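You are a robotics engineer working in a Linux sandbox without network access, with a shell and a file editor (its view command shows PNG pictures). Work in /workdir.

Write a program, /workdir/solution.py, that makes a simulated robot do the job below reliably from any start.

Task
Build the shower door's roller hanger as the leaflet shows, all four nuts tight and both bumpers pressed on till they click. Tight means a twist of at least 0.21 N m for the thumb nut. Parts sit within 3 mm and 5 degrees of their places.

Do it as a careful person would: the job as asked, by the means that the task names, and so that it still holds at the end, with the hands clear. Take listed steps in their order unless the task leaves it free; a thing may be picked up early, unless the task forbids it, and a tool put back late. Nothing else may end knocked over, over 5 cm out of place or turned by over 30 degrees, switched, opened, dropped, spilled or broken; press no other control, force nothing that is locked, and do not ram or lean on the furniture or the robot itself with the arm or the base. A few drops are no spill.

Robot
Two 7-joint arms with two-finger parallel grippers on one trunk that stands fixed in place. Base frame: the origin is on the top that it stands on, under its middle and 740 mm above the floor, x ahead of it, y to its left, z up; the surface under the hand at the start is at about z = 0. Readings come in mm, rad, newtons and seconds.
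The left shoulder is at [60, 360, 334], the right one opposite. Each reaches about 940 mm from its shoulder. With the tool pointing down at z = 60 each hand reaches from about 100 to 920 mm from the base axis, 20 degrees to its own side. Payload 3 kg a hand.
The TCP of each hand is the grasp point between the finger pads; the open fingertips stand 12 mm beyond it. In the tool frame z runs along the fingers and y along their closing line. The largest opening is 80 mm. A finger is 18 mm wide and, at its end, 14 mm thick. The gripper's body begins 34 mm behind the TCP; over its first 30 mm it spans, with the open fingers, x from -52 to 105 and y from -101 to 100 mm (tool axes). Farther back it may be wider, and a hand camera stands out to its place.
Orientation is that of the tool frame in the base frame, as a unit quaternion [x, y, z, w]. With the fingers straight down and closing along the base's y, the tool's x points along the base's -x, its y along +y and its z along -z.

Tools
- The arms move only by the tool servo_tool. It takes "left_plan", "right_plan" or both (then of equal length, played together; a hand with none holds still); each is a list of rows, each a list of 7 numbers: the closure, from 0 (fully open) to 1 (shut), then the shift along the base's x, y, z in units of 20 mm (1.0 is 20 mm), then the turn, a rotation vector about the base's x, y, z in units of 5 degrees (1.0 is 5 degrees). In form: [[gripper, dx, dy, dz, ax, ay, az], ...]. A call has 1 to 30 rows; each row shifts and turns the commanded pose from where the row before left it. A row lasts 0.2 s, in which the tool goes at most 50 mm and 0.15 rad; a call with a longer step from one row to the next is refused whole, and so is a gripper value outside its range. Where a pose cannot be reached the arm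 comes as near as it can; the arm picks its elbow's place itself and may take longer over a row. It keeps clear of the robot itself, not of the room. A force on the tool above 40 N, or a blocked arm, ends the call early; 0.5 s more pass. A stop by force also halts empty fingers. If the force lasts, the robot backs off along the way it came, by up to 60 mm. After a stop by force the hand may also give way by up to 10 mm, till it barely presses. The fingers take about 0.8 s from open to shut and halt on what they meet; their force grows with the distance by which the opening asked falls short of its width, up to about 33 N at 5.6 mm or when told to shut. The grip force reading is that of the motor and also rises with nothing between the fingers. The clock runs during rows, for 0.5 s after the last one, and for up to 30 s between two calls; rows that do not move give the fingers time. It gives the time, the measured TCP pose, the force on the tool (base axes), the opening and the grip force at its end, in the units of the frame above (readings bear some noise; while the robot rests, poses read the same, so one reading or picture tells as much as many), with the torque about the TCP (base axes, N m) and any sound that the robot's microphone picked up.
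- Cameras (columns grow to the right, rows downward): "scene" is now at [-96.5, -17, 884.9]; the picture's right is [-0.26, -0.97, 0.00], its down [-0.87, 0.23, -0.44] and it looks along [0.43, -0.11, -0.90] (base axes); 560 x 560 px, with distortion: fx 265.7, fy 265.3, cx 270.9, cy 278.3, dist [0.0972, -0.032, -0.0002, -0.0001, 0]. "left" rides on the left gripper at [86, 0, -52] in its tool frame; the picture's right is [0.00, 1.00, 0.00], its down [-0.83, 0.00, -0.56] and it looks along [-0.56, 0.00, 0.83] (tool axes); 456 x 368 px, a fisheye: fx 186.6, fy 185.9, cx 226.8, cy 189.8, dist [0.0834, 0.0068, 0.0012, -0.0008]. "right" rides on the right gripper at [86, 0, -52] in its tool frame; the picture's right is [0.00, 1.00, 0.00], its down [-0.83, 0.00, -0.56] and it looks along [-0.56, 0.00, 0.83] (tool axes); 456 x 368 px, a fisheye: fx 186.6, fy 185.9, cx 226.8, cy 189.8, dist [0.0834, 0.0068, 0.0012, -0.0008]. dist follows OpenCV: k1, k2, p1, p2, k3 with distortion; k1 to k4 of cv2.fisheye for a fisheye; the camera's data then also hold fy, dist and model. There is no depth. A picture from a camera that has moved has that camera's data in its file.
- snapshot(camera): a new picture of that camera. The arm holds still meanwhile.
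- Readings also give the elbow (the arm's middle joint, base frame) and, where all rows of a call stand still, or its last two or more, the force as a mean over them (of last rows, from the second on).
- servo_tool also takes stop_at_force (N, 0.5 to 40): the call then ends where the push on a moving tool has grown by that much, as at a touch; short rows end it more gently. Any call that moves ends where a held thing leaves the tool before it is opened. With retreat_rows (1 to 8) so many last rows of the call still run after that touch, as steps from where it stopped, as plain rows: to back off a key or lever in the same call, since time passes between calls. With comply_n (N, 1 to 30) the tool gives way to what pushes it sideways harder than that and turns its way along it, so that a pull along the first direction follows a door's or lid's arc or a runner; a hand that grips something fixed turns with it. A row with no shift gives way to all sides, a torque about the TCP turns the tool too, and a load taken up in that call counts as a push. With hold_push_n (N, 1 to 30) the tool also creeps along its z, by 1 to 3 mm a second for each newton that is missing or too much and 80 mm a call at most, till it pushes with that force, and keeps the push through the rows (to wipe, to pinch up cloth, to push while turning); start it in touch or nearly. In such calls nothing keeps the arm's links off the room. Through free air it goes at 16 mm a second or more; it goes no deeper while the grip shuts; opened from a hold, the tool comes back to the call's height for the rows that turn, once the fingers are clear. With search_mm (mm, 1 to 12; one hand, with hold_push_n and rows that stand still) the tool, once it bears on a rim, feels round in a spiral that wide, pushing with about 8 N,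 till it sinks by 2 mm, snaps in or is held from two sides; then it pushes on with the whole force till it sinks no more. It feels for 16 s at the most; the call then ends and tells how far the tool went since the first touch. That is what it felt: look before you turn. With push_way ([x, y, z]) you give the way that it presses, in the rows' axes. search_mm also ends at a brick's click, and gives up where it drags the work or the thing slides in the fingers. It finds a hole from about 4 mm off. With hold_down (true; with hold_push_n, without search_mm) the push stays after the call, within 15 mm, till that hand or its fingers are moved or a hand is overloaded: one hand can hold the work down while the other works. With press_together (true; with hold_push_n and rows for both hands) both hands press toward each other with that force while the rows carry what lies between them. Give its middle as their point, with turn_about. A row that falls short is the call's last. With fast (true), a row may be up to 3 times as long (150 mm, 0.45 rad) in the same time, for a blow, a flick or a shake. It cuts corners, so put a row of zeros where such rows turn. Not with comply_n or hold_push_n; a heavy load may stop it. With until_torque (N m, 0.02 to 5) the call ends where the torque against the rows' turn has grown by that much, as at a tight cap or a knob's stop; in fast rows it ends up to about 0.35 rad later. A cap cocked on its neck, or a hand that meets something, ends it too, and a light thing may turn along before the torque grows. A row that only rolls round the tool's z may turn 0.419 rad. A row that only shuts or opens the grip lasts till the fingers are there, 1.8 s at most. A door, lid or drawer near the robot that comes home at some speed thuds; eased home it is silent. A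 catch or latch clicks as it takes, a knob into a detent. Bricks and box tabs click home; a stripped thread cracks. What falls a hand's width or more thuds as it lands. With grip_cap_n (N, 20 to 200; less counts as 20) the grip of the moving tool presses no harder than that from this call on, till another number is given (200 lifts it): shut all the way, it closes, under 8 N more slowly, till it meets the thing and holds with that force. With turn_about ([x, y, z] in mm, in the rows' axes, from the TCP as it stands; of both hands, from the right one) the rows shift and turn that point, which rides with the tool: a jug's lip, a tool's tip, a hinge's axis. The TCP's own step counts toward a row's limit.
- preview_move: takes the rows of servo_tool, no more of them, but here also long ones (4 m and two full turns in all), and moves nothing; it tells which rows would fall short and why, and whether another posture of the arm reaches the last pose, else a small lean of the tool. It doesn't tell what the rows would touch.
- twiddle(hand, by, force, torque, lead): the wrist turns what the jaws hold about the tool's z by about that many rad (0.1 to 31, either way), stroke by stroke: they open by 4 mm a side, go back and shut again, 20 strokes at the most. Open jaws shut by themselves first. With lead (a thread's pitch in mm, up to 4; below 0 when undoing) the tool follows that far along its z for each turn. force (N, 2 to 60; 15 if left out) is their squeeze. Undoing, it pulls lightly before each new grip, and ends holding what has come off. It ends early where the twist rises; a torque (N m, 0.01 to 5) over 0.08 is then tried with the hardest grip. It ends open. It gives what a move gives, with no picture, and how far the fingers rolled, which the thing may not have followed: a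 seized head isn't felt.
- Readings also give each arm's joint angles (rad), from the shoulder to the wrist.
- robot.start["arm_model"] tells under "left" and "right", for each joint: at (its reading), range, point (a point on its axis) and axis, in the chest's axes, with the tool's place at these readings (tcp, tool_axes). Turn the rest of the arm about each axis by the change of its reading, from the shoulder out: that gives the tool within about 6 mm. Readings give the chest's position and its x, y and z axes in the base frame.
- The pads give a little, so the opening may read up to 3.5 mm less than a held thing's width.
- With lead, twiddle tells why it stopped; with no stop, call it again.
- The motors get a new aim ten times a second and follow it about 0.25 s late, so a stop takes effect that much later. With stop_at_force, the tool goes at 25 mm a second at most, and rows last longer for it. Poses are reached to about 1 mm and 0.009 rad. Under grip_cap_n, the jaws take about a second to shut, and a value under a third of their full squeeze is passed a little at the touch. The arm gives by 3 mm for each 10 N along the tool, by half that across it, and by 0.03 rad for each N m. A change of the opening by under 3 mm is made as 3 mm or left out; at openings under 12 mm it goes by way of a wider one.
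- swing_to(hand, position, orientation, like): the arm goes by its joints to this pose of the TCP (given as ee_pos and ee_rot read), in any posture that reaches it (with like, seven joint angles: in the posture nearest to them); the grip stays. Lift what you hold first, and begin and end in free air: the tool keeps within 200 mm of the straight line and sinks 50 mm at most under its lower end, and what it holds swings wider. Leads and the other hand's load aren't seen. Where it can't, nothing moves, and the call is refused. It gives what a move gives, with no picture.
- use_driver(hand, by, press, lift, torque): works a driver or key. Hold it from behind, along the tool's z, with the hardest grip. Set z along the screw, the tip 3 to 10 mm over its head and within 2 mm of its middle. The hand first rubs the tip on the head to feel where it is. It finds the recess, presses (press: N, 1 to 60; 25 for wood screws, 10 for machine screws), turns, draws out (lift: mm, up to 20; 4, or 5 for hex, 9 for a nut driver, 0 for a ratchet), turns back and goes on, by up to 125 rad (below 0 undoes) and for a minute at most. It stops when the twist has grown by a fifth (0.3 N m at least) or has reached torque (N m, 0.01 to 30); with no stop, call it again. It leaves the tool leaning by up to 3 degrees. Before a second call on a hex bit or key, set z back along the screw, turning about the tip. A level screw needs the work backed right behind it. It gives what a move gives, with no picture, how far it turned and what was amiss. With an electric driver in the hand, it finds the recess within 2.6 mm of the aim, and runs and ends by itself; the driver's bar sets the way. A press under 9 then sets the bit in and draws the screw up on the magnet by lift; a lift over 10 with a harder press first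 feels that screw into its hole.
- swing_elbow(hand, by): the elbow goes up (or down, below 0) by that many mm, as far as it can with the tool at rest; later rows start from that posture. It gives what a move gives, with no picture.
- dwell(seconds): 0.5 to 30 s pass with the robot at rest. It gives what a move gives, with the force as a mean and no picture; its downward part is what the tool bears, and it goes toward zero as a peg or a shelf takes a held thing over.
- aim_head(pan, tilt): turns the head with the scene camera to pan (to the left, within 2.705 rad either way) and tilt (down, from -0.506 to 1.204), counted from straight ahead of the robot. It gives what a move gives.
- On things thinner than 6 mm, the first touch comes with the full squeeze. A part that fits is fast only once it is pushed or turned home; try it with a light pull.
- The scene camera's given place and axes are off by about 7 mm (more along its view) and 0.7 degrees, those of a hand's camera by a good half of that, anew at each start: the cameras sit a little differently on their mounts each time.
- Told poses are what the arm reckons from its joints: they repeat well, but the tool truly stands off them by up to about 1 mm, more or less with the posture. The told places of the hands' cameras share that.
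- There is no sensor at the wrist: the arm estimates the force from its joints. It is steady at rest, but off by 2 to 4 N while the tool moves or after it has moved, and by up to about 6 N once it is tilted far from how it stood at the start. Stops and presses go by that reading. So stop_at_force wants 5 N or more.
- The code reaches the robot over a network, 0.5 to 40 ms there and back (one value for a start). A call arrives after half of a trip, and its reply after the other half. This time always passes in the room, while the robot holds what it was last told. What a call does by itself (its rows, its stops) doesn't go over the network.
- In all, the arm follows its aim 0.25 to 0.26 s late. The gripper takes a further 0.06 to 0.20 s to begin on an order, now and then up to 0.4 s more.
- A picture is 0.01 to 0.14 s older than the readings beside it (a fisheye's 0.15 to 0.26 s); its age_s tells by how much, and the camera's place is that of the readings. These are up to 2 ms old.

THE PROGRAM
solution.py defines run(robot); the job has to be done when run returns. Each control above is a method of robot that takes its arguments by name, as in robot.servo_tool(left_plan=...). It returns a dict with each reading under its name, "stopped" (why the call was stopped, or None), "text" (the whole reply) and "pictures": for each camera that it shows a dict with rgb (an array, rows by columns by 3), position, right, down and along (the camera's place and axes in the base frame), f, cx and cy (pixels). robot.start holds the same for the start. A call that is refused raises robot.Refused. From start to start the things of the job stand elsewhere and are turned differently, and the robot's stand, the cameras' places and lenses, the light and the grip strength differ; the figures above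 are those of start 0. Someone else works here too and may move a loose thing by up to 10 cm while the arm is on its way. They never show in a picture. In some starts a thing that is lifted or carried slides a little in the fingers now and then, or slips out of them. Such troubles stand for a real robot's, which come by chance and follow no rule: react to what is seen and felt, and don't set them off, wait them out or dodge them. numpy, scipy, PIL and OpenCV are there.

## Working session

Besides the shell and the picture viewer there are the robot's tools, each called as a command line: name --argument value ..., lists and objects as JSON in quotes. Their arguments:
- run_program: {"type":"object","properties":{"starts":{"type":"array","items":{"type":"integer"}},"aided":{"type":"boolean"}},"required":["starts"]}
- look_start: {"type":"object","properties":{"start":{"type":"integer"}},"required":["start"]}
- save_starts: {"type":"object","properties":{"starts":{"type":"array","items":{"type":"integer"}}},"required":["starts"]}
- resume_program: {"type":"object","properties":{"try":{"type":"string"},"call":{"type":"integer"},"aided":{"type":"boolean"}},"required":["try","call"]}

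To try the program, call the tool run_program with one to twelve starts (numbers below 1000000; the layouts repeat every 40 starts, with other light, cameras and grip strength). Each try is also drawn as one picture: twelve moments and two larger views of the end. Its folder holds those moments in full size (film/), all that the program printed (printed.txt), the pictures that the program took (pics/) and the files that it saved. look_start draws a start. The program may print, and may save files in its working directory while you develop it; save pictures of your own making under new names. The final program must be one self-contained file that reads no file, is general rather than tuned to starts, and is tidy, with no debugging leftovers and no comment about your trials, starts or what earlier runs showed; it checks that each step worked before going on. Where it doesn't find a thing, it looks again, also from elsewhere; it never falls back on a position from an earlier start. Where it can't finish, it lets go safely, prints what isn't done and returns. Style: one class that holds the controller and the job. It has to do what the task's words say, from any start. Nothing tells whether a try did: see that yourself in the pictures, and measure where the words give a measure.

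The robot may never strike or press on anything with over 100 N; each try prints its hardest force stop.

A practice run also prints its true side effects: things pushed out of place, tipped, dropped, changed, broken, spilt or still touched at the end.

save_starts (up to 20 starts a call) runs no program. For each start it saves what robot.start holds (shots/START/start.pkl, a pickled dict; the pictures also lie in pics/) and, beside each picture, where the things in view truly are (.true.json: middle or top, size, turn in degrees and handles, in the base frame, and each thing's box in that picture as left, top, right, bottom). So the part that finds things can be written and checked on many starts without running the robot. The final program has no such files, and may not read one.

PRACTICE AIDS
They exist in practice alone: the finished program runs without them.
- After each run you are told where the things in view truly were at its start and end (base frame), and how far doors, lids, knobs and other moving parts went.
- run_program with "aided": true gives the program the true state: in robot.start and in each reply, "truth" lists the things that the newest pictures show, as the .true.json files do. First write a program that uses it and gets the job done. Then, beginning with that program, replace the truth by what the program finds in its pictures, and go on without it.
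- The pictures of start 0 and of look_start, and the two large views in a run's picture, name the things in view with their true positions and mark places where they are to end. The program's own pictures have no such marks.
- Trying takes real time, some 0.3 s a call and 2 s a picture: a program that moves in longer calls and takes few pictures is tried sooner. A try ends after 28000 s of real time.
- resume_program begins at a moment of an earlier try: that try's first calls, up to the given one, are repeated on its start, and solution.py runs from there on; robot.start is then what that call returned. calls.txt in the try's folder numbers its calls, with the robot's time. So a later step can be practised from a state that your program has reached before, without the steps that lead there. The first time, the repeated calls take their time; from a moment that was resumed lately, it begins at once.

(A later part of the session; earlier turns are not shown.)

run_program --starts '[34,3,20,7]' --aided true

```text
start 34: the program ran to its end; ended at 2340 s after 1501 calls; force stops 0; side effects: none; picture: runs/027_start34/film.png
truly, at the start (base frame, mm): gasket strip middle [339.0, -255.0, 14.0], turned -83.0 degrees; clamp bar middle [409.0, -246.0, 15.0], turned -83.0 degrees; axle bush middle [596.0, 308.0, 10.0], turned -119.0 degrees; door roller middle [177.0, 62.0, 8.0], turned 32.0 degrees; thick washer middle [468.0, 316.0, 21.0], turned -83.0 degrees; pane sleeve middle [265.0, 449.0, 5.0], turned 78.0 degrees; axle bush middle [311.0, 211.0, 10.0], turned 94.0 degrees; door roller middle [197.0, 253.0, 8.0], turned 179.0 degrees; thick washer middle [475.0, 256.0, 21.0], turned -83.0 degrees; pane sleeve middle [274.0, 257.0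, 5.0], turned 84.0 degrees; thumb nut middle [528.0, 69.0, 6.0], turned 87.0 degrees; thumb nut middle [423.0, 162.0, 6.0], turned 1.0 degrees; end bumper middle [465.0, -108.0, 9.0], turned 12.0 degrees; thumb nut middle [186.0, -238.0, 6.0], turned 75.0 degrees; thumb nut middle [487.0, -43.0, 6.0], turned 23.0 degrees; end bumper middle [151.0, -25.0, 9.0], turned -100.0 degrees
truly, at the end (base frame, mm): gasket strip middle [298.0, 51.0, 10.0], turned -90.0 degrees; clamp bar middle [321.0, 123.0, 23.0], turned -88.0 degrees; door roller middle [357.0, 120.0, 19.0], turned 118.0 degrees; thick washer middle [357.0, 120.0, 30.0], turned -114.0 degrees; pane sleeve middle [297.0, 5.0, 17.0], turned -59.0 degrees; door roller middle [356.0, -20.0, 19.0], turned 50.0 degrees; pane sleeve middle [297.0, 95.0, 17.0], turned 88.0 degrees; thumb nut middle [356.0, -20.0, 39.0], turned 152.0 degrees; thumb nut middle [357.0, 120.0, 39.0], turned 32.0 degrees; end bumper middle [465.0, -108.0, 9.0], turned 12.0 degrees; thumb nut middle [186.0, -238.0, 6.0], turned 75.0 degrees; thumb nut middle [200.0, 80.0, 6.0], turned -147.0 degrees; end bumper middle [151.0, -25.0, 9.0], turned -100.0 degrees
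Trouble: the roller slipped out of the fingers.
Trouble: the fingers did not close on the washer.
Trouble: the nut does not catch the thread, it is upside down.
Trouble: the gasket slipped out of the fingers.
Trouble: the fingers do not get down round the gasket.
Trouble: the gasket slipped out of the fingers.
Trouble: the gasket has tipped between the fingers.
Trouble: the clamp bar is not where it was seen.
Trouble: the clamp bar is not where it was seen.
Trouble: no hand reaches the seat of the clamp bar (clamp studs).
Trouble: no hand reaches the seat of the clamp bar (clamp studs).
Trouble: no hand reaches the seat of the clamp bar (clamp studs).
Trouble: no hand reaches the seat of the clamp bar (clamp studs).
Trouble: no hand reaches the seat of the clamp bar (clamp studs).
Trouble: no hand reaches the seat of the clamp bar (clamp studs).
Trouble: no hand reaches the seat of the clamp bar (clamp studs).
Giving up: a step failed again and again. Not done: clamp bar (clamp studs), left nut (clamp studs), right nut (clamp studs), left bumper, right bumper.
t 2340.0 calls 1501 previews 235 looks 226 cpu 632

start 3: the program ran to its end; ended at 3000 s after 1980 calls; force stops 0; side effects: none; picture: runs/027_start3/film.png
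truly, at the start (base frame, mm): gasket strip middle [344.0, -148.0, 14.0], turned -118.0 degrees; clamp bar middle [406.0, -181.0, 15.0], turned -118.0 degrees; axle bush middle [383.0, 274.0, 10.0], turned 143.0 degrees; door roller middle [75.0, 85.0, 8.0], turned 134.0 degrees; thick washer middle [264.0, 388.0, 21.0], turned -58.0 degrees; pane sleeve middle [413.0, 498.0, 5.0], turned -76.0 degrees; axle bush middle [170.0, 136.0, 10.0], turned -73.0 degrees; door roller middle [317.0, 573.0, 8.0], turned 54.0 degrees; thick washer middle [295.0, 337.0, 21.0], turned -58.0 degrees; pane sleeve middle [202.0, 248.0, 5.0], turned 145.0 degrees; thumb nut middle [254.0, -90.0, 6.0], turned -7.0 degrees; thumb nut middle [156.0, 29.0, 6.0], turned -71.0 degrees; end bumper middle [449.0, -77.0, 9.0], turned -94.0 degrees; thumb nut middle [261.0, -242.0, 6.0], turned 71.0 degrees; thumb nut middle [396.0, 50.0, 6.0], turned -119.0 degrees; end bumper middle [120.0, -68.0, 9.0], turned -96.0 degrees
truly, at the end (base frame, mm): gasket strip middle [247.0, 101.0, 10.0], turned -92.0 degrees; clamp bar middle [247.0, 102.0, 25.0], turned -92.0 degrees; door roller middle [304.0, 30.0, 19.0], turned 2.0 degrees; thick washer middle [308.0, 169.0, 30.0], turned -45.0 degrees; door roller middle [307.0, 170.0, 19.0], turned -54.0 degrees; thick washer middle [304.0, 30.0, 30.0], turned -33.0 degrees; thumb nut middle [308.0, 170.0, 39.0], turned -25.0 degrees; thumb nut middle [248.0, 146.0, 34.0], turned -67.0 degrees; end bumper middle [244.0, -2.0, 19.0], turned -112.0 degrees; thumb nut middle [304.0, 30.0, 39.0], turned -40.0 degrees; thumb nut middle [246.0, 56.0, 34.0], turned -77.0 degrees; end bumper middle [250.0, 204.0, 19.0], turned -179.0 degrees
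Trouble: the gasket slipped out of the fingers.
Trouble: the fingers did not close on the nut.
Trouble: no nut can be reached.
Trouble: no nut can be reached.
Trouble: the right arm was stopped on its way.
Trouble: the nut slipped out of the fingers.
The roller hanger is built.
t 3000.5 calls 1980 previews 312 looks 270 cpu 520

start 20: the program ran to its end; ended at 2241 s after 1429 calls; force stops 0; side effects: none; picture: runs/027_start20/film.png
truly, at the start (base frame, mm): gasket strip middle [342.0, -439.0, 14.0], turned -96.0 degrees; clamp bar middle [412.0, -446.0, 15.0], turned -96.0 degrees; axle bush middle [286.0, 132.0, 10.0], turned -30.0 degrees; door roller middle [121.0, 162.0, 8.0], turned 36.0 degrees; thick washer middle [443.0, 137.0, 21.0], turned -118.0 degrees; axle bush middle [301.0, 353.0, 10.0], turned -81.0 degrees; door roller middle [307.0, 43.0, 8.0], turned -165.0 degrees; thick washer middle [414.0, 84.0, 21.0], turned -118.0 degrees; pane sleeve middle [127.0, -35.0, 5.0], turned 135.0 degrees; thumb nut middle [428.0, -145.0, 6.0], turned 31.0 degrees; thumb nut middle [433.0, -40.0, 6.0], turned -27.0 degrees; end bumper middle [415.0, -289.0, 9.0], turned 24.0 degrees; thumb nut middle [297.0, -316.0, 6.0], turned 84.0 degrees; thumb nut middle [160.0, -241.0, 6.0], turned 70.0 degrees; end bumper middle [501.0, -392.0, 9.0], turned 37.0 degrees; leaflet middle [616.0, -61.0, 133.0], turned -82.0 degrees
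truly, at the end (base frame, mm): gasket strip middle [342.0, -439.0, 14.0], turned -96.0 degrees; clamp bar middle [412.0, -446.0, 15.0], turned -96.0 degrees; door roller middle [354.0, -219.0, 19.0], turned 0.0 degrees; thick washer middle [354.0, -219.0, 31.0], turned -159.0 degrees; door roller middle [354.0, -79.0, 19.0], turned -138.0 degrees; thick washer middle [354.0, -79.0, 30.0], turned -179.0 degrees; pane sleeve middle [127.0, -35.0, 5.0], turned 135.0 degrees; thumb nut middle [354.0, -219.0, 39.0], turned 148.0 degrees; thumb nut middle [354.0, -79.0, 39.0], turned -116.0 degrees; end bumper middle [415.0, -289.0, 9.0], turned 24.0 degrees; thumb nut middle [297.0, -316.0, 6.0], turned 84.0 degrees; thumb nut middle [160.0, -241.0, 6.0], turned 70.0 degrees; end bumper middle [501.0, -392.0, 9.0], turned 37.0 degrees
Trouble: the bush slipped out of the fingers.
Trouble: the washer slipped out of the fingers.
Trouble: the washer slipped out of the fingers.
Trouble: the right nut (axle stud) does not tighten.
Trouble: the right nut (axle stud) does not tighten.
Trouble: the right nut (axle stud) does not tighten.
Trouble: the right nut (axle stud) does not tighten.
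Trouble: the right nut (axle stud) does not tighten.
Trouble: the right nut (axle stud) does not tighten.
Trouble: the right nut (axle stud) does not tighten.
Trouble: the right nut (axle stud) does not tighten.
Trouble: the right nut (axle stud) does not tighten.
Giving up: a step failed again and again. Not done: right nut (axle stud), gasket (clamp studs), left sleeve (clamp studs), right sleeve (clamp studs), clamp bar (clamp studs), left nut (clamp studs), right nut (clamp studs), left bumper, right bumper.
t 2240.8 calls 1429 previews 109 looks 101 cpu 170

start 7: the program ran to its end; ended at 2700 s after 1887 calls; force stops 0; side effects: none; picture: runs/027_start7/film.png
truly, at the start (base frame, mm): gasket strip middle [301.0, -252.0, 14.0], turned -116.0 degrees; clamp bar middle [364.0, -282.0, 15.0], turned -116.0 degrees; axle bush middle [383.0, 231.0, 10.0], turned 94.0 degrees; door roller middle [208.0, 240.0, 8.0], turned 73.0 degrees; thick washer middle [477.0, 292.0, 21.0], turned -66.0 degrees; pane sleeve middle [168.0, 115.0, 5.0], turned 43.0 degrees; axle bush middle [469.0, 382.0, 10.0], turned 58.0 degrees; door roller middle [447.0, 95.0, 8.0], turned 35.0 degrees; thick washer middle [502.0, 237.0, 21.0], turned -66.0 degrees; pane sleeve middle [421.0, 311.0, 5.0], turned 32.0 degrees; thumb nut middle [451.0, 6.0, 6.0], turned 77.0 degrees; thumb nut middle [510.0, -155.0, 6.0], turned 120.0 degrees; end bumper middle [194.0, -190.0, 9.0], turned -177.0 degrees; thumb nut middle [140.0, -227.0, 6.0], turned 163.0 degrees; thumb nut middle [522.0, -63.0, 6.0], turned -81.0 degrees; end bumper middle [83.0, -213.0, 9.0], turned -42.0 degrees
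truly, at the end (base frame, mm): gasket strip middle [296.0, 51.0, 10.0], turned -91.0 degrees; clamp bar middle [295.0, 51.0, 25.0], turned -92.0 degrees; door roller middle [353.0, -20.0, 19.0], turned 11.0 degrees; door roller middle [357.0, 119.0, 19.0], turned 113.0 degrees; thumb nut middle [357.0, 120.0, 39.0], turned -142.0 degrees; thumb nut middle [353.0, -20.0, 39.0], turned -162.0 degrees; end bumper middle [299.0, 154.0, 19.0], turned 64.0 degrees; thumb nut middle [297.0, 96.0, 34.0], turned 100.0 degrees; thumb nut middle [295.0, 6.0, 34.0], turned -90.0 degrees; end bumper middle [293.0, -52.0, 19.0], turned 139.0 degrees
Trouble: the roller slipped out of the fingers.
Trouble: the roller slipped out of the fingers.
Trouble: the roller slipped out of the fingers.
Trouble: the fingers did not close on the washer.
Trouble: the fingers did not close on the washer.
Trouble: the clamp bar slipped out of the fingers.
Trouble: the nut slipped out of the fingers.
Trouble: the fingers do not get down round the nut.
The roller hanger is built.
t 2699.6 calls 1887 previews 306 looks 256 cpu 503
```

```bash
cd /workdir; ls runs | tail -8; grep -n "TESTDROP\|INSPECT\|free fit\|INJECT\|MISHAP\|=====" runs/027_start20/log.txt | cut -c1-220
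```

```text
026_start20
026_start3
026_start34
026_start7
027_start20
027_start3
027_start34
027_start7
9:71 #54 ===== left bush (axle stud)
15:91 #71 TESTDROP bush [33.3  88.92 89.98]
16:94 #73 MISHAP test drop
17:95 #74 ===== left bush (axle stud)
21:106 #86 free fit bush [361.85 -60.97  19.35] [0.01 0.01 1.  ] 0.53
22:106 #86 INSPECT v15-17 bush true on plate [33. 89. 18.] tilt 0 err 0.43 ('plain', '0', 0.61)
30:138 #107 ===== right bush (axle stud)
42:178 #141 MISHAP the bush slipped out of the fingers
43:179 #142 ===== right bush (axle stud)
47:190 #154 free fit bush [ 370.61 -177.78   18.6 ] [0.01 0.03 1.  ] 0.49
48:190 #154 INSPECT v25-27 bush true on plate [ 41. -28.  18.] tilt 0 err 0.42 ('plain', '0', 0.45)
54:228 #174 TESTDROP bush [-20.11  54.05  89.26]
55:231 #176 MISHAP test drop
56:232 #177 ===== right bush (axle stud)
60:242 #189 free fit bush [309.17 -95.55  19.22] [-0.01 -0.01  1.  ] 0.39
61:242 #189 INSPECT v30-32 bush true on plate [-21.  53.  18.] tilt 0 err 0.7 ('plain', '0', 0.55)
69:278 #213 ===== left roller (axle stud)
75:296 #230 TESTDROP roller [-28.61  34.02  89.63]
76:299 #232 MISHAP test drop
77:299 #232 ===== left roller (axle stud)
81:310 #244 free fit roller [ 328.15 -154.25   17.71] [-0.02  0.02  1.  ] 0.53
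82:310 #244 INSPECT v38-40 roller true on plate [-0. -4. 16.] tilt 180 err 0.75 ('plain', '0', 0.59)
90:349 #265 ===== right roller (axle stud)
97:392 #287 TESTDROP roller [ 17.94 -59.44  90.4 ]
98:394 #289 MISHAP test drop
99:395 #290 ===== right roller (axle stud)
103:406 #302 free fit roller [ 318.08 -172.93   17.25] [ 0.03 -0.01  1.  ] 0.55
104:406 #302 INSPECT v46-48 roller true on plate [-11. -23.  16.] tilt 180 err 0.51 ('plain', '0', 0.67)
113:471 #334 ===== left washer (axle stud)
119:489 #350 TESTDROP washer [31.5  47.69 90.1 ]
120:492 #352 MISHAP test drop
121:493 #353 ===== left washer (axle stud)
125:504 #365 free fit washer [ 426.14 -144.95   13.01] [-0.  0.  1.] 0.23
126:504 #365 INSPECT v54-56 washer true on plate [34. 38. 20.] tilt 50 err 260.88 ('plain', '0', 0.7)
127:504 #365   INJECT [ 0.25 -3.54  4.48] [0.01 0.01 1.  ] 0.21
131:526 #374 MISHAP the washer slipped out of the fingers
132:528 #376 ===== left washer (axle stud)
136:538 #388 free fit washer [ 351.08 -123.9    10.95] [-0.01  0.    1.  ] 0.45
137:538 #388 INSPECT v57-59 washer true on plate [23. 26. 11.] tilt 0 err 0.92 ('askew', '0', 0.45)
148:576 #415 MISHAP the washer slipped out of the fingers
149:578 #417 ===== left washer (axle stud)
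153:590 #429 free fit washer [ 198.36 -119.45    1.95] [-0.   -0.01  1.  ] 0.62
154:590 #429 INSPECT v63-65 washer true on plate [-130.   30.    3.] tilt 0 err 0.97 ('plain', '0', 0.67)
162:623 #453 ===== right washer (axle stud)
168:643 #470 TESTDROP washer [ 4.39 69.95 90.19]
169:646 #472 MISHAP test drop
170:647 #473 ===== right washer (axle stud)
174:657 #485 free fit washer [299.95 -79.79  10.78] [-0.03  0.02  1.  ] 0.48
175:657 #485 INSPECT v71-73 washer true on plate [-29.  69.  11.] tilt 180 err 1.1 ('askew', '2', 0.48)
189:712 #528 ===== left nut (axle stud)
195:729 #545 TESTDROP nut [29.23 71.89 88.97]
196:732 #547 MISHAP test drop
197:732 #548 ===== left nut (axle stud)
201:743 #560 free fit nut [398.86 -94.32   6.19] [0.06 0.01 1.  ] 0.39
202:743 #560 INSPECT v81-83 nut true on plate [72. 57.  6.] tilt 0 err 2.27 ('plain', '0', 0.64)
203:743 #560 INSPECT v81-83 nut true on plate [104. 111.   6.] tilt 0 err 1.28 ('plain', '0', 0.52)
222:863 #622 ===== right nut (axle stud)
228:880 #639 TESTDROP nut [ 49.22 -79.42  89.36]
229:882 #641 MISHAP test drop
230:883 #642 ===== right nut (axle stud)
234:894 #654 free fit nut [ 426.94 -256.67    6.29] [ 0.12 -0.01  0.99] 0.54
235:894 #654 INSPECT v89-91 nut true on plate [ 100. -107.    6.] tilt 180 err 1.79 ('plain', '0', 0.71)
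236:894 #654 INSPECT v89-91 nut true on plate [ -32. -166.    6.] tilt 0 err 2.2 ('plain', '0', 0.69)
244:930 #678 MISHAP the right nut (axle stud) does not tighten
245:932 #680 ===== right nut (axle stud)
271:1089 #771 MISHAP the right nut (axle stud) does not tighten
272:1091 #773 ===== right nut (axle stud)
301:1278 #886 MISHAP the right nut (axle stud) does not tighten
302:1280 #888 ===== right nut (axle stud)
328:1425 #965 MISHAP the right nut (axle stud) does not tighten
329:1427 #967 ===== right nut (axle stud)
357:1589 #1060 MISHAP the right nut (axle stud) does not tighten
358:1591 #1062 ===== right nut (axle stud)
386:1764 #1163 MISHAP the right nut (axle stud) does not tighten
387:1766 #1165 ===== right nut (axle stud)
414:1917 #1251 MISHAP the right nut (axle stud) does not tighten
415:1919 #1253 ===== right nut (axle stud)
441:2079 #1343 MISHAP the right nut (axle stud) does not tighten
442:2081 #1345 ===== right nut (axle stud)
468:2228 #1424 MISHAP the right nut (axle stud) does not tighten
```

```bash
cd /workdir; grep -n "TESTDROP\|INSPECT\|free fit\|INJECT\|MISHAP\|=====" runs/027_start34/log.txt | cut -c1-220
```

```text
12:102 #68 ===== left bush (axle stud)
20:128 #88 ===== right bush (axle stud)
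35:191 #136 ===== left roller (axle stud)
42:225 #157 TESTDROP roller [37.33  2.58 89.66]
43:227 #159 MISHAP test drop
44:228 #160 ===== left roller (axle stud)
48:238 #172 free fit roller [366.75  51.53  16.09] [ 0.01 -0.    1.  ] 0.61
49:238 #172 INSPECT v27-29 roller true on plate [37.  3. 16.] tilt 0 err 0.86 ('plain', '0', 0.71)
54:265 #181 MISHAP the roller slipped out of the fingers
55:267 #183 ===== left roller (axle stud)
59:277 #195 free fit roller [365.63  52.08  16.13] [ 0.02 -0.    1.  ] 0.57
60:277 #195 INSPECT v31-33 roller true on plate [35.  4. 16.] tilt 0 err 1.32 ('plain', '0', 0.69)
68:320 #219 ===== right roller (axle stud)
79:352 #249 free fit roller [200.81 158.58   7.9 ] [-0.01  0.01  1.  ] 0.6
80:352 #249 INSPECT v40-42 roller true on plate [-131.  109.    8.] tilt 0 err 0.71 ('plain', '0', 0.61)
86:386 #266 TESTDROP roller [ 40.87 -63.13  89.65]
87:389 #268 MISHAP test drop
88:390 #269 ===== right roller (axle stud)
92:400 #281 free fit roller [437.79   9.66   7.93] [ 0.   -0.01  1.  ] 0.63
93:400 #281 INSPECT v45-47 roller true on plate [108. -39.   8.] tilt 180 err 0.53 ('plain', '0', 0.7)
101:443 #302 ===== left washer (axle stud)
107:462 #319 TESTDROP washer [ 41.85 -33.62  90.25]
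108:464 #321 MISHAP test drop
109:466 #323 ===== left washer (axle stud)
114:480 #339 free fit washer [486.95 -43.76   9.03] [-0.01 -0.01  1.  ] 0.4
115:480 #339 INSPECT v54-56 washer true on plate [ 43. -33.  11.] tilt 0 err 128.69 ('askew', '1', 0.4)
123:523 #366 ===== right washer (axle stud)
126:532 #373 MISHAP the fingers did not close on the washer
127:534 #375 ===== right washer (axle stud)
131:547 #387 free fit washer [486.98 -42.7   11.17] [0.   0.01 1.  ] 0.4
132:547 #387 INSPECT v60-62 washer true on plate [ 44. -34.  11.] tilt 0 err 128.21 ('askew', '0', 0.4)
142:588 #418 free fit washer [ 200.42 -120.43   13.03] [-0. -0.  1.] 0.26
146:607 #430 free fit washer [372.46  16.37  11.76] [ 0.   -0.01  1.  ] 0.27
147:607 #430 INSPECT v68-70 washer true on plate [ 44. -34.  11.] tilt 0 err 999 False
148:607 #430   INJECT [-0.68  0.14  0.65] [0.02 0.01 1.  ] 0.35
160:659 #466 TESTDROP washer [ 33.01 -75.63  89.71]
161:662 #468 MISHAP test drop
162:663 #469 ===== right washer (axle stud)
166:674 #481 free fit washer [368.98 -31.03  29.24] [ 0.02 -0.02  1.  ] 0.22
167:674 #481 INSPECT v75-77 washer true on plate [ 39. -82.  30.] tilt 3 err 999 False
168:674 #481   INJECT [-0.07  0.73 -0.57] [ 0.01 -0.01  1.  ] 0.41
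185:745 #534 ===== left nut (axle stud)
191:762 #550 TESTDROP nut [10.14 63.92 88.52]
192:764 #552 MISHAP test drop
193:765 #553 ===== left nut (axle stud)
197:778 #565 free fit nut [302.72 109.45  24.11] [0.71 0.62 0.34] 0.26
198:778 #565 INSPECT v85-87 nut true on plate [198.  19.   6.] tilt 0 err 0.57 ('plain', '0', 0.66)
199:778 #565 INSPECT v85-87 nut true on plate [ 93. 112.   6.] tilt 0 err 0.94 ('plain', '0', 0.59)
200:778 #565 INSPECT v85-87 nut true on plate [-26.  60.  23.] tilt 122 err 9.17 ('plain', '0', 0.44)
205:814 #584 free fit nut [141.93 285.52  39.45] [-0.53  0.14  0.84] 0.24
206:814 #584 INSPECT v89-91 nut true on plate [ 93. 112.   6.] tilt 0 err 0.94 ('plain', '0', 0.59)
207:814 #584 INSPECT v89-91 nut true on plate [-26.  60.  23.] tilt 122 err 131.76 ('plain', '0', 0.59)
208:814 #584   INJECT [ 0.51 -0.44  0.01] [0.67 0.53 0.52] 0.51
221:866 #620 MISHAP the nut does not catch the thread, it is upside down
222:868 #621 ===== left nut (axle stud)
245:986 #693 ===== right nut (axle stud)
251:1005 #710 TESTDROP nut [-53.66  86.02  90.43]
252:1008 #712 MISHAP test drop
253:1008 #713 ===== right nut (axle stud)
257:1019 #725 free fit nut [277.59 135.95  13.68] [0.06 0.   1.  ] 0.43
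258:1019 #725 INSPECT v103-105 nut true on plate [-54.  86.  14.] tilt 0 err 0.63 ('plain', '0', 0.54)
259:1019 #725 INSPECT v103-105 nut true on plate [-131.   29.    6.] tilt 180 err 0.35 ('plain', '180', 0.6)
278:1134 #790 ===== gasket (clamp studs)
284:1169 #810 TESTDROP gasket [21.03 17.63 90.18]
285:1172 #812 MISHAP test drop
286:1173 #814 ===== gasket (clamp studs)
290:1184 #826 free fit gasket [351.67  68.2   41.02] [ 0.04 -0.18  0.98] 0.38
291:1184 #826 INSPECT v111-113 gasket true on plate [21. 17. 40.] tilt 9 err 1.09 ('askew', '11', 0.38)
302:1234 #858 MISHAP the gasket slipped out of the fingers
303:1236 #860 ===== gasket (clamp studs)
307:1246 #872 free fit gasket [251.49 -54.69   3.19] [0.02 0.   1.  ] 0.72
308:1246 #872 INSPECT v117-119 gasket true on plate [ -79. -107.    2.] tilt 0 err 0.55 ('plain', '0', 0.64)
312:1275 #882 MISHAP the fingers do not get down round the gasket
313:1277 #884 ===== gasket (clamp studs)
317:1288 #896 free fit gasket [251.34 -54.48   2.79] [0.05 0.02 1.  ] 0.74
318:1288 #896 INSPECT v121-123 gasket true on plate [ -79. -107.    2.] tilt 0 err 0.39 ('plain', '0', 0.73)
330:1345 #931 MISHAP the gasket slipped out of the fingers
331:1346 #932 ===== gasket (clamp studs)
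335:1358 #944 free fit gasket [231.85 -69.2   12.05] [-0.14  0.01  0.99] 0.65
336:1358 #944 INSPECT v128-130 gasket true on plate [ -97. -122.   11.] tilt 8 err 3.38 ('plain', '0', 0.67)
341:1395 #960 free fit gasket [232.04 -69.01  12.75] [-0.13 -0.01  0.99] 0.64
342:1395 #960 INSPECT v132-134 gasket true on plate [ -97. -122.   11.] tilt 8 err 3.56 ('plain', '0', 0.64)
348:1427 #975 MISHAP the gasket has tipped between the fingers
349:1427 #975 ===== gasket (clamp studs)
361:1469 #1006 ===== left sleeve (clamp studs)
367:1500 #1025 TESTDROP sleeve [-41.    58.48  90.32]
368:1502 #1027 MISHAP test drop
369:1504 #1029 ===== left sleeve (clamp studs)
373:1514 #1041 free fit sleeve [290.85 110.32  18.08] [-0.07  0.11  0.99] 0.37
374:1514 #1041 INSPECT v144-146 sleeve true on plate [-40.  61.  17.] tilt 0 err 1.28 ('askew', '8', 0.37)
388:1563 #1081 ===== right sleeve (clamp studs)
401:1612 #1117 TESTDROP sleeve [33.56 58.27 89.56]
402:1614 #1119 MISHAP test drop
403:1616 #1121 ===== right sleeve (clamp studs)
407:1626 #1133 free fit sleeve [374.37  86.77  13.56] [0.02 0.17 0.99] 0.45
408:1626 #1133 INSPECT v157-159 sleeve true on plate [43. 36. 13.] tilt 180 err 0.7 ('plain', '0', 0.59)
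413:1644 #1149 free fit sleeve [374.8   87.5   13.93] [-0.06  0.01  1.  ] 0.51
414:1644 #1149 INSPECT v161-163 sleeve true on plate [43. 36. 13.] tilt 180 err 1.19 ('plain', '0', 0.64)
422:1684 #1174 ===== clamp bar (clamp studs)
428:1717 #1194 TESTDROP clamp bar [-15.36  27.83  90.34]
429:1720 #1196 MISHAP test drop
430:1722 #1198 ===== clamp bar (clamp studs)
434:1732 #1210 free fit clamp bar [324.8   86.22  21.96] [-0.32 -0.12  0.94] 0.37
435:1732 #1210 INSPECT v169-171 clamp bar true on plate [-6. 35. 22.] tilt 24 err 0.29 ('askew', '20', 0.37)
441:1768 #1230 free fit clamp bar [324.88  87.25  23.94] [-0.36 -0.1   0.93] 0.29
442:1768 #1230 INSPECT v173-175 clamp bar true on plate [-6. 35. 22.] tilt 24 err 11.82 ('plain', '0', 0.39)
447:1806 #1246 free fit clamp bar [324.96  86.64  24.47] [-0.34 -0.12  0.93] 0.39
448:1806 #1246 INSPECT v177-179 clamp bar true on plate [-6. 35. 22.] tilt 24 err 2.55 ('askew', '21', 0.39)
454:1843 #1266 free fit clamp bar [325.13  86.67  23.85] [-0.35 -0.11  0.93] 0.36
455:1843 #1266 INSPECT v181-183 clamp bar true on plate [-6. 35. 22.] tilt 24 err 1.97 ('askew', '21', 0.36)
461:1882 #1286 free fit clamp bar [325.19  87.27  24.15] [-0.35 -0.12  0.93] 0.38
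462:1882 #1286 INSPECT v185-187 clamp bar true on plate [-6. 35. 22.] tilt 24 err 2.5 ('askew', '22', 0.38)
468:1926 #1306 free fit clamp bar [325.33  87.38  23.74] [-0.35 -0.12  0.93] 0.45
469:1926 #1306 INSPECT v189-191 clamp bar true on plate [-6. 35. 22.] tilt 24 err 2.24 ('askew', '22', 0.45)
475:1969 #1326 free fit clamp bar [325.04  87.16  24.5 ] [-0.34 -0.12  0.93] 0.44
476:1969 #1326 INSPECT v193-195 clamp bar true on plate [-6. 35. 22.] tilt 24 err 2.75 ('askew', '21', 0.44)
480:2001 #1338 MISHAP the clamp bar is not where it was seen
481:2006 #1341 ===== clamp bar (clamp studs)
485:2019 #1353 free fit clamp bar [325.01  86.55  24.63] [-0.35 -0.12  0.93] 0.38
486:2019 #1353 INSPECT v198-200 clamp bar true on plate [-6. 35. 22.] tilt 24 err 2.68 ('askew', '22', 0.38)
492:2074 #1377 free fit clamp bar [325.45  85.77  22.67] [-0.36 -0.12  0.93] 0.47
493:2074 #1377 INSPECT v202-204 clamp bar true on plate [-6. 35. 22.] tilt 24 err 0.84 ('askew', '22', 0.47)
499:2114 #1397 free fit clamp bar [324.97  85.17  22.16] [-0.35 -0.13  0.93] 0.5
500:2114 #1397 INSPECT v206-208 clamp bar true on plate [-6. 35. 22.] tilt 23 err 0.84 ('askew', '22', 0.5)
506:2155 #1417 free fit clamp bar [325.51  85.63  21.99] [-0.36 -0.13  0.92] 0.47
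507:2155 #1417 INSPECT v210-212 clamp bar true on plate [-6. 35. 22.] tilt 23 err 0.63 ('askew', '22', 0.47)
513:2196 #1437 free fit clamp bar [325.19  85.84  22.39] [-0.36 -0.13  0.92] 0.42
514:2196 #1437 INSPECT v214-216 clamp bar true on plate [-6. 35. 22.] tilt 23 err 0.46 ('askew', '23', 0.42)
521:2250 #1462 free fit clamp bar [324.95  85.53  22.41] [-0.35 -0.13  0.93] 0.47
522:2250 #1462 INSPECT v219-221 clamp bar true on plate [-6. 35. 22.] tilt 23 err 0.63 ('askew', '22', 0.47)
528:2292 #1482 free fit clamp bar [325.64  85.47  22.41] [-0.36 -0.13  0.92] 0.47
529:2292 #1482 INSPECT v223-225 clamp bar true on plate [-6. 35. 22.] tilt 24 err 0.93 ('askew', '23', 0.47)
532:2320 #1490 MISHAP the clamp bar is not where it was seen
533:2323 #1492 ===== clamp bar (clamp studs)
534:2323 #1492 MISHAP no hand reaches the seat of the clamp bar (clamp studs)
535:2324 #1493 ===== clamp bar (clamp studs)
536:2324 #1493 MISHAP no hand reaches the seat of the clamp bar (clamp studs)
537:2325 #1494 ===== clamp bar (clamp studs)
538:2325 #1494 MISHAP no hand reaches the seat of the clamp bar (clamp studs)
539:2326 #1495 ===== clamp bar (clamp studs)
540:2326 #1495 MISHAP no hand reaches the seat of the clamp bar (clamp studs)
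541:2327 #1496 ===== clamp bar (clamp studs)
542:2327 #1496 MISHAP no hand reaches the seat of the clamp bar (clamp studs)
543:2328 #1497 ===== clamp bar (clamp studs)
544:2328 #1497 MISHAP no hand reaches the seat of the clamp bar (clamp studs)
545:2329 #1498 ===== clamp bar (clamp studs)
546:2329 #1498 MISHAP no hand reaches the seat of the clamp bar (clamp studs)
```

```bash
cd /workdir; sed -n 204,272p runs/027_start20/log.txt | cut -c1-200; grep -h "lower.*nut" runs/027_*/log.txt | cut -c1-120
```

```text
758 #564   v84 map [352. -20. 117.] gas1 cla1 rol0 was0 bus0 sle2 nut4 bum2 cpu 1.25
758 #564 seize left nut [433.11 -39.99   6.  ] axis [0. 0. 1.] score 0.69 yaw/lean [-15.   0.] 
766 #570   width 26.6 [ 0.29 -0.   10.3 ] 0.3
771 #575   v85 face_seat in hand: truth-belief (tool) [ 1.18  0.74 -0.41] tilt 0
771 #575 hold 0.51 0.52
774 #577 lower left nut (axle stud) 0.2 0.0 6.92 11
776 #578 stroke 2.6 2.61 37.79 [-0.35  1.48  6.82] [-3.1, 4.5, 2.0]
785 #582 stroke 4.82 7.43 37.79 [ 0.05 -0.02  5.52] [-1.6, 2.3, 0.6]
793 #586 stroke 4.8 12.24 37.79 [ 0.15 -0.02  4.42] [0.5, 1.0, 1.0]
801 #590 stroke 4.8 17.05 37.79 [-0.05  0.08  2.72] [-1.0, 1.7, -0.6]
812 #597 stroke 4.8 21.85 37.79 [ 0.15 -0.02  2.62] [-0.8, 2.5, -0.1]
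820 #601 stroke 4.8 26.65 37.79 [ 0.35 -0.32  1.62] [0.9, 0.2, 0.2]
828 #605 stroke 4.8 31.46 37.79 [-0.35  0.08  0.22] [-2.5, 2.0, 0.0]
840 #612 stroke 4.79 36.25 37.79 [-0.85  0.88  0.22] [-4.8, 2.9, 2.2]
846 #616 stroke 2 38.26 37.79 [-0.55  0.68 -0.58] [-1.2, 0.1, -1.2]
848 #619 STOPPED twiddle the twist at the wrist rose to the torque asked for t 861.0
861 #619 twiddle the twist at the wrist rose to the torque asked for 0.17 2 [-0.55  1.08 -0.58]
863 #622 on stud left nut (axle stud) 0.53 [0.  0.  0.5] 1.0
863 #622 ===== right nut (axle stud)
866 #626   v87 map [483. -93. 118.] gas1 cla1 rol0 was0 bus0 sle2 nut3 bum2 cpu 0.79
866 #626 seize left nut [398.45 -94.03   6.  ] axis [0. 0. 1.] score 0.65 yaw/lean [-180.    0.] 
874 #632   width 27.2 [ 0.61 -0.    9.6 ] -0.4
878 #637   v88 face_seat in hand: truth-belief (tool) [2.32 0.01 0.48] tilt 1
878 #637 hold 0.63 0.63
880 #639 TESTDROP nut [ 49.22 -79.42  89.36]
882 #641 MISHAP test drop
883 #642 ===== right nut (axle stud)
886 #646   v89 map [ 341. -156.  193.] gas1 cla1 rol0 was0 bus0 sle2 nut3 bum2 cpu 0.94
890 #650   v90 map [ 329. -291.  194.] gas1 cla1 rol0 was0 bus0 sle2 nut3 bum2 cpu 1.11
894 #654   v91 map [ 455. -232.  194.] gas1 cla1 rol0 was0 bus0 sle2 nut3 bum2 cpu 1.13
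894 #654 free fit nut [ 426.94 -256.67    6.29] [ 0.12 -0.01  0.99] 0.54
894 #654 INSPECT v89-91 nut true on plate [ 100. -107.    6.] tilt 180 err 1.79 ('plain', '0', 0.71)
894 #654 INSPECT v89-91 nut true on plate [ -32. -166.    6.] tilt 0 err 2.2 ('plain', '0', 0.69)
905 #658   v92 map [ 485. -197.  118.] gas1 cla1 rol0 was0 bus0 sle2 nut3 bum2 cpu 0.82
905 #658 seize left nut [ 427.94 -257.44    6.  ] axis [0. 0. 1.] score 0.69 yaw/lean [-135.    0.] 
913 #664   width 27.2 [-0.18 -0.   10.  ] 0.0
918 #669   v93 face_seat in hand: truth-belief (tool) [ 1.44 -0.08 -0.4 ] tilt 179
918 #669 hold 0.55 0.55
923 #674 lower right nut (axle stud) 0.2 0.0 8.79 11
924 #675 stroke 1.0 0.99 47.2 [0.16 0.31 8.79] [0.5, -0.3, -0.7]
930 #678 MISHAP the right nut (axle stud) does not tighten
932 #680 ===== right nut (axle stud)
935 #684 on stud right nut (axle stud) 0.41 [ 0.8  0.  -0.5] 1.0
935 #684 seize left nut [ 355.2  -218.81   38.78] axis [0. 0. 1.] score 0.0 yaw/lean [-14.82   0.  ] 
942 #690   width 27.0 [-0.43  0.   10.42] 0.42
944 #691 stroke 3.0 3.0 3.0 [ 0.4  -0.29 -0.08] [3.5, -0.1, 0.1]
954 #697 twiddle None 0.59 1 [ 0.8  -0.79  0.72]
961 #703 stroke 2.0 5.0 3.0 [ 0.6  -0.29  0.02] [-0.3, 1.7, -1.7]
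969 #706 twiddle None 0.59 1 [0.5  0.11 0.02]
973 #709 stroke 2.0 7.01 3.0 [ 0.7  -0.29  0.22] [0.4, 1.2, -1.7]
982 #712 twiddle None 0.59 1 [ 0.4   0.01 -0.18]
989 #718 stroke 2 9.01 3.0 [ 0.   -0.29  0.82] [0.8, 0.4, -0.3]
996 #721 twiddle None 0.59 1 [0.3  0.11 0.32]
1001 #724 stroke 2.0 11.01 3.0 [ 0.2  -0.19  0.32] [0.2, -0.3, -0.3]
1009 #727 twiddle None 0.59 1 [ 0.1  -0.09  0.42]
1013 #730 stroke 2.0 13.0 3.0 [-0.1  -0.09  0.82] [1.3, -0.2, 0.6]
1021 #733 twiddle None 0.59 1 [-0.2  -0.09  0.82]
1025 #736 stroke 2.0 15.0 3.0 [ 0.   -0.39  0.22] [0.6, -0.3, -0.7]
1036 #742 twiddle None 0.59 1 [ 0.   -0.09  0.22]
1040 #745 stroke 2.0 17.0 3.0 [ 0.   -0.29  0.32] [-0.3, -0.7, -0.4]
1048 #748 twiddle None 0.59 1 [ 0.2   0.01 -0.58]
1052 #751 stroke 2.0 19.0 3.0 [0.7  0.01 0.12] [1.0, 0.9, 0.2]
1060 #754 twiddle None 0.59 1 [0.3  0.01 0.02]
1064 #757 stroke 2 21.0 3.0 [ 0.3   0.01 -0.18] [0.7, -0.1, -1.5]
1072 #760 twiddle None 0.59 1 [ 0.1   0.81 -0.38]
1079 #766 stroke 2.0 23.0 3.0 [-0.3  -0.09 -0.48] [0.6, -0.5, 0.2]
1087 #769 twiddle None 0.59 1 [-0.3  -0.49 -0.88]
1089 #771 MISHAP the right nut (axle stud) does not tighten
1091 #773 ===== right nut (axle stud)
774 #577 lower left nut (axle stud) 0.2 0.0 6.92 11
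923 #674 lower right nut (axle stud) 0.2 0.0 8.79 11
827 #575 lower left nut (axle stud) 0.2 0.0 6.0 11
1037 #700 lower right nut (axle stud) 0.2 0.0 8.24 11
1750 #1187 lower left nut (clamp studs) 0.2 0.0 7.33 11
2474 #1620 lower right nut (clamp studs) 0.2 0.0 9.64 11
2478 #1625 lower right nut (clamp studs) -0.6 0.4 10.34 11
2483 #1630 lower right nut (clamp studs) 1.0 -0.4 6.84 11
866 #620 lower left nut (axle stud) 0.2 0.0 1.12 11
900 #651 lower left nut (axle stud) 0.2 0.0 6.99 11
1044 #742 lower right nut (axle stud) 0.2 0.0 6.92 11
855 #653 lower left nut (axle stud) 0.2 0.0 7.02 11
1036 #772 lower right nut (axle stud) 0.2 0.0 6.59 11
1774 #1275 lower left nut (clamp studs) 0.2 0.0 7.32 11
2053 #1460 lower right nut (clamp studs) 0.2 0.0 8.02 11
```

```bash
cd /workdir; sed -n 430,480p runs/027_start34/log.txt | cut -c1-200; sed -n 208,245p runs/027_start34/log.txt | cut -c1-200;  sed -n 259,278p runs/027_start34/log.txt | cut -c1-200
```

```text
1722 #1198 ===== clamp bar (clamp studs)
1724 #1202   v169 map [380.  30. 196.] gas0 cla0 rol0 was0 bus0 sle0 nut2 bum2 cpu 1.01
1728 #1206   v170 map [328. 159. 196.] gas0 cla1 rol0 was0 bus0 sle0 nut2 bum2 cpu 0.99
1732 #1210   v171 map [243.  51. 196.] gas0 cla0 rol0 was0 bus0 sle0 nut3 bum2 cpu 0.72
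1732 #1210 free fit clamp bar [324.8   86.22  21.96] [-0.32 -0.12  0.94] 0.37
1732 #1210 INSPECT v169-171 clamp bar true on plate [-6. 35. 22.] tilt 24 err 0.29 ('askew', '20', 0.37)
1750 #1212 drag left clamp bar [323.38  75.37  49.73  -1.7    0.73] [317.5   30.75  49.73  -1.7    0.73]
1757 #1218   v172 map [319.  29. 185.] gas0 cla0 rol0 was0 bus0 sle0 nut3 bum2 cpu 0.91
1761 #1222   v173 map [247. 102. 195.] gas0 cla0 rol0 was0 bus0 sle0 nut3 bum2 cpu 0.68
1764 #1226   v174 map [353.  13. 196.] gas0 cla1 rol0 was0 bus0 sle0 nut2 bum2 cpu 0.98
1768 #1230   v175 map [378. 150. 196.] gas0 cla1 rol0 was0 bus0 sle0 nut2 bum2 cpu 1.1
1768 #1230 free fit clamp bar [324.88  87.25  23.94] [-0.36 -0.1   0.93] 0.29
1768 #1230 INSPECT v173-175 clamp bar true on plate [-6. 35. 22.] tilt 24 err 11.82 ('plain', '0', 0.39)
1792 #1234   v176 map [442.  33.  83.] gas0 cla0 rol0 was0 bus0 sle0 nut2 bum2 cpu 0.79
1797 #1238   v177 map [398.  53. 196.] gas0 cla0 rol0 was0 bus0 sle0 nut2 bum2 cpu 0.66
1802 #1242   v178 map [312. 164. 195.] gas0 cla1 rol0 was0 bus0 sle0 nut2 bum2 cpu 0.99
1806 #1246   v179 map [259.  37. 196.] gas0 cla1 rol0 was0 bus0 sle0 nut2 bum2 cpu 0.75
1806 #1246 free fit clamp bar [324.96  86.64  24.47] [-0.34 -0.12  0.93] 0.39
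1806 #1246 INSPECT v177-179 clamp bar true on plate [-6. 35. 22.] tilt 24 err 2.55 ('askew', '21', 0.39)
1825 #1248 drag left clamp bar [331.62  77.96  52.64  -0.92   0.73] [359.02  42.26  52.64  -0.92   0.73]
1832 #1254   v180 map [360.  41. 189.] gas0 cla0 rol0 was0 bus0 sle0 nut2 bum2 cpu 0.85
1836 #1258   v181 map [342. 167. 196.] gas0 cla1 rol0 was0 bus0 sle0 nut2 bum2 cpu 0.85
1840 #1262   v182 map [248.  64. 196.] gas0 cla1 rol0 was0 bus0 sle0 nut2 bum2 cpu 0.78
1843 #1266   v183 map [385.  35. 196.] gas0 cla1 rol0 was0 bus0 sle0 nut2 bum2 cpu 0.97
1843 #1266 free fit clamp bar [325.13  86.67  23.85] [-0.35 -0.11  0.93] 0.36
1843 #1266 INSPECT v181-183 clamp bar true on plate [-6. 35. 22.] tilt 24 err 1.97 ('askew', '21', 0.36)
1863 #1268 drag left clamp bar [337.14  81.69  50.54  -0.39   0.87] [378.72  64.47  50.54  -0.39   0.87]
1871 #1274   v184 map [398.  57. 184.] gas0 cla0 rol0 was0 bus0 sle0 nut2 bum2 cpu 0.76
1875 #1278   v185 map [318. 168. 196.] gas0 cla1 rol0 was0 bus0 sle0 nut2 bum2 cpu 0.89
1878 #1282   v186 map [259.  42. 196.] gas0 cla1 rol0 was0 bus0 sle0 nut2 bum2 cpu 0.71
1882 #1286   v187 map [397.  55. 196.] gas0 cla1 rol0 was0 bus0 sle0 nut2 bum2 cpu 0.81
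1882 #1286 free fit clamp bar [325.19  87.27  24.15] [-0.35 -0.12  0.93] 0.38
1882 #1286 INSPECT v185-187 clamp bar true on plate [-6. 35. 22.] tilt 24 err 2.5 ('askew', '22', 0.38)
1905 #1288 drag left clamp bar [331.65  86.42  51.89  -3.27  -0.44] [376.26  80.54  51.89  -3.27  -0.44]
1912 #1294   v188 map [500.  64. 108.] gas0 cla0 rol0 was0 bus0 sle0 nut2 bum2 cpu 0.55
1918 #1298   v189 map [284. 158. 196.] gas0 cla0 rol0 was0 bus0 sle0 nut2 bum2 cpu 0.81
1922 #1302   v190 map [288.  20. 195.] gas0 cla0 rol0 was0 bus0 sle0 nut2 bum2 cpu 0.82
1926 #1306   v191 map [405.  90. 197.] gas0 cla0 rol0 was0 bus0 sle0 nut2 bum2 cpu 0.98
1926 #1306 free fit clamp bar [325.33  87.38  23.74] [-0.35 -0.12  0.93] 0.45
1926 #1306 INSPECT v189-191 clamp bar true on plate [-6. 35. 22.] tilt 24 err 2.24 ('askew', '22', 0.45)
1948 #1308 drag left clamp bar [330.5   83.41  51.31  -3.8   -0.44] [366.2   56.02  51.31  -3.8   -0.44]
1956 #1314   v192 map [464. -20. 106.] gas0 cla0 rol0 was0 bus0 sle0 nut2 bum2 cpu 0.73
1961 #1318   v193 map [407.  97. 197.] gas0 cla0 rol0 was0 bus0 sle0 nut2 bum2 cpu 0.72
1965 #1322   v194 map [281. 154. 195.] gas0 cla0 rol0 was0 bus0 sle0 nut2 bum2 cpu 0.73
1969 #1326   v195 map [294.  16. 196.] gas0 cla1 rol0 was0 bus0 sle0 nut2 bum2 cpu 0.88
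1969 #1326 free fit clamp bar [325.04  87.16  24.5 ] [-0.34 -0.12  0.93] 0.44
1969 #1326 INSPECT v193-195 clamp bar true on plate [-6. 35. 22.] tilt 24 err 2.75 ('askew', '21', 0.44)
1987 #1328 drag left clamp bar [319.57  77.68  52.22  -2.09   0.73] [297.07  38.71  52.22  -2.09   0.73]
1994 #1334   v196 map [296.  37. 188.] gas0 cla1 rol0 was0 bus0 sle0 nut2 bum2 cpu 0.8
2001 #1338   v197 map [404. -18.  83.] gas0 cla0 rol0 was0 bus0 sle0 nut2 bum2 cpu 1.33
2001 #1338 MISHAP the clamp bar is not where it was seen
814 #584   INJECT [ 0.51 -0.44  0.01] [0.67 0.53 0.52] 0.51
829 #586 seize right nut [304.51 109.56  23.01] axis [0.67 0.53 0.52] score 0.51 yaw/lean [38.75 15.  ] askew
835 #592   width 27.2 [-0.35 -0.    0.62] 0.41
836 #593 set_down
842 #597   v92 set_down in hand: truth-belief (tool) [-0.59 -0.18  1.15] tilt 169
842 #597   v92 map [251.  27.  59.] gas1 cla1 rol0 was0 bus0 sle2 nut3 bum2 cpu 0.15
848 #603   v93 map [263.   6.  53.] gas1 cla1 rol0 was0 bus0 sle2 nut4 bum2 cpu 0.42
852 #607   v94 map [243.  42. 116.] gas1 cla1 rol0 was0 bus0 sle2 nut4 bum2 cpu 0.69
852 #607 seize right nut [199.97 118.41   6.  ] axis [0. 0. 1.] score 0.61 yaw/lean [120.   0.] 
856 #610   width 27.2 [-0.28  0.   10.3 ] 0.3
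861 #615   v95 face_seat in hand: truth-belief (tool) [-0.28 -0.51  0.2 ] tilt 180
861 #615 hold 0.53 0.54
866 #620 lower left nut (axle stud) 0.2 0.0 1.12 11
866 #620 MISHAP the nut does not catch the thread, it is upside down
868 #621 ===== left nut (axle stud)
868 #621 set_down
872 #625   v96 set_down in hand: truth-belief (tool) [ 0.25  0.77 -0.1 ] tilt 179
872 #625   v96 map [245.   1. 116.] gas1 cla1 rol0 was0 bus0 sle2 nut3 bum2 cpu 0.54
878 #631   v97 map [243.   1. 116.] gas1 cla1 rol0 was0 bus0 sle2 nut4 bum2 cpu 0.78
882 #635   v98 map [501. 116. 117.] gas1 cla1 rol0 was0 bus0 sle2 nut4 bum2 cpu 0.58
882 #635 seize right nut [423.24 161.27   6.  ] axis [0. 0. 1.] score 0.66 yaw/lean [150.   0.] 
890 #641   width 27.2 [-0.48 -0.    9.9 ] -0.1
895 #646   v99 face_seat in hand: truth-belief (tool) [ 0.17 -0.41  0.1 ] tilt 0
895 #646 hold 0.65 0.65
900 #651 lower left nut (axle stud) 0.2 0.0 6.99 11
903 #652 stroke 4.0 4.0 38.15 [-0.32 -0.53  5.79] [-0.4, 0.0, -0.7]
911 #656 stroke 4.8 8.8 38.15 [-0.02 -0.33  5.09] [-0.9, -1.7, -0.1]
919 #660 stroke 4.81 13.61 38.15 [-0.02 -0.43  3.59] [-1.7, 1.0, 0.9]
929 #666 stroke 4.8 18.42 38.15 [-0.52 -0.33  2.99] [-0.3, 0.7, 1.8]
937 #670 stroke 4.8 23.23 38.15 [-0.42 -0.33  1.99] [-0.6, 1.0, 0.2]
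945 #674 stroke 4.8 28.03 38.15 [-0.22 -0.43  0.69] [-0.3, 0.8, 0.6]
953 #678 stroke 4.81 32.84 38.15 [ 0.38 -0.63 -0.51] [-1.3, 0.2, 0.2]
962 #683 stroke 4.8 37.64 38.15 [-0.12 -0.33 -0.81] [1.3, -3.2, -1.2]
967 #687 stroke 2.0 39.64 38.15 [-0.22  0.27  0.19] [1.4, 0.8, -0.2]
970 #690 STOPPED twiddle the twist at the wrist rose to the torque asked for t 983.6
984 #690 twiddle the twist at the wrist rose to the torque asked for 0.26 2 [ 0.88 -0.03  0.29]
986 #693 on stud left nut (axle stud) 0.42 [ 0.8  0.  -1. ] 1.0
986 #693 ===== right nut (axle stud)
1019 #725 INSPECT v103-105 nut true on plate [-131.   29.    6.] tilt 180 err 0.35 ('plain', '180', 0.6)
1030 #729   v106 map [252.  49. 124.] gas1 cla1 rol0 was0 bus0 sle2 nut3 bum2 cpu 0.59
1030 #729 seize right nut [277.73 136.16  14.  ] axis [0. 0. 1.] score 0.48 yaw/lean [75.  0.] 
1037 #735   width 26.6 [-0.09 -0.   10.4 ] 0.4
1042 #740   v107 face_seat in hand: truth-belief (tool) [-0.66  0.18 -0.3 ] tilt 1
1042 #740 hold 0.52 0.53
1044 #742 lower right nut (axle stud) 0.2 0.0 6.92 11
1046 #743 stroke 1.8 1.79 37.8 [ 0.18 -0.23  6.52] [0.6, -1.0, 1.5]
1054 #747 stroke 4.8 6.59 37.8 [ 0.28 -0.13  5.02] [-1.5, 0.6, -0.3]
1062 #751 stroke 4.8 11.4 37.8 [ 0.58 -0.13  4.32] [-0.2, -0.7, 0.5]
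1070 #755 stroke 4.8 16.2 37.8 [ 0.58 -0.23  2.92] [-2.3, -4.2, 2.2]
1081 #762 stroke 4.79 20.99 37.8 [ 0.58 -0.33  2.42] [-0.8, 1.4, -0.2]
1092 #769 stroke 4.8 25.79 37.8 [ 0.58 -0.33  1.22] [-0.9, 0.3, 1.2]
1100 #773 stroke 4.8 30.6 37.8 [ 0.48 -0.33  0.22] [-0.8, 0.4, 0.0]
1108 #777 stroke 4.8 35.41 37.8 [ 0.58 -0.33 -1.38] [-1.5, 1.0, 1.6]
1116 #784 stroke 2.39 37.79 37.8 [ 0.48 -0.23 -0.48] [-1.3, 1.0, 0.8]
1119 #787 STOPPED twiddle the twist at the wrist rose to the torque asked for t 1131.5
1132 #787 twiddle the twist at the wrist rose to the torque asked for 0.16 2 [-0.12 -0.43 -0.38]
1134 #790 on stud right nut (axle stud) 0.38 [ 0.   0.  -0.5] 1.0
1134 #790 ===== gasket (clamp studs)
```

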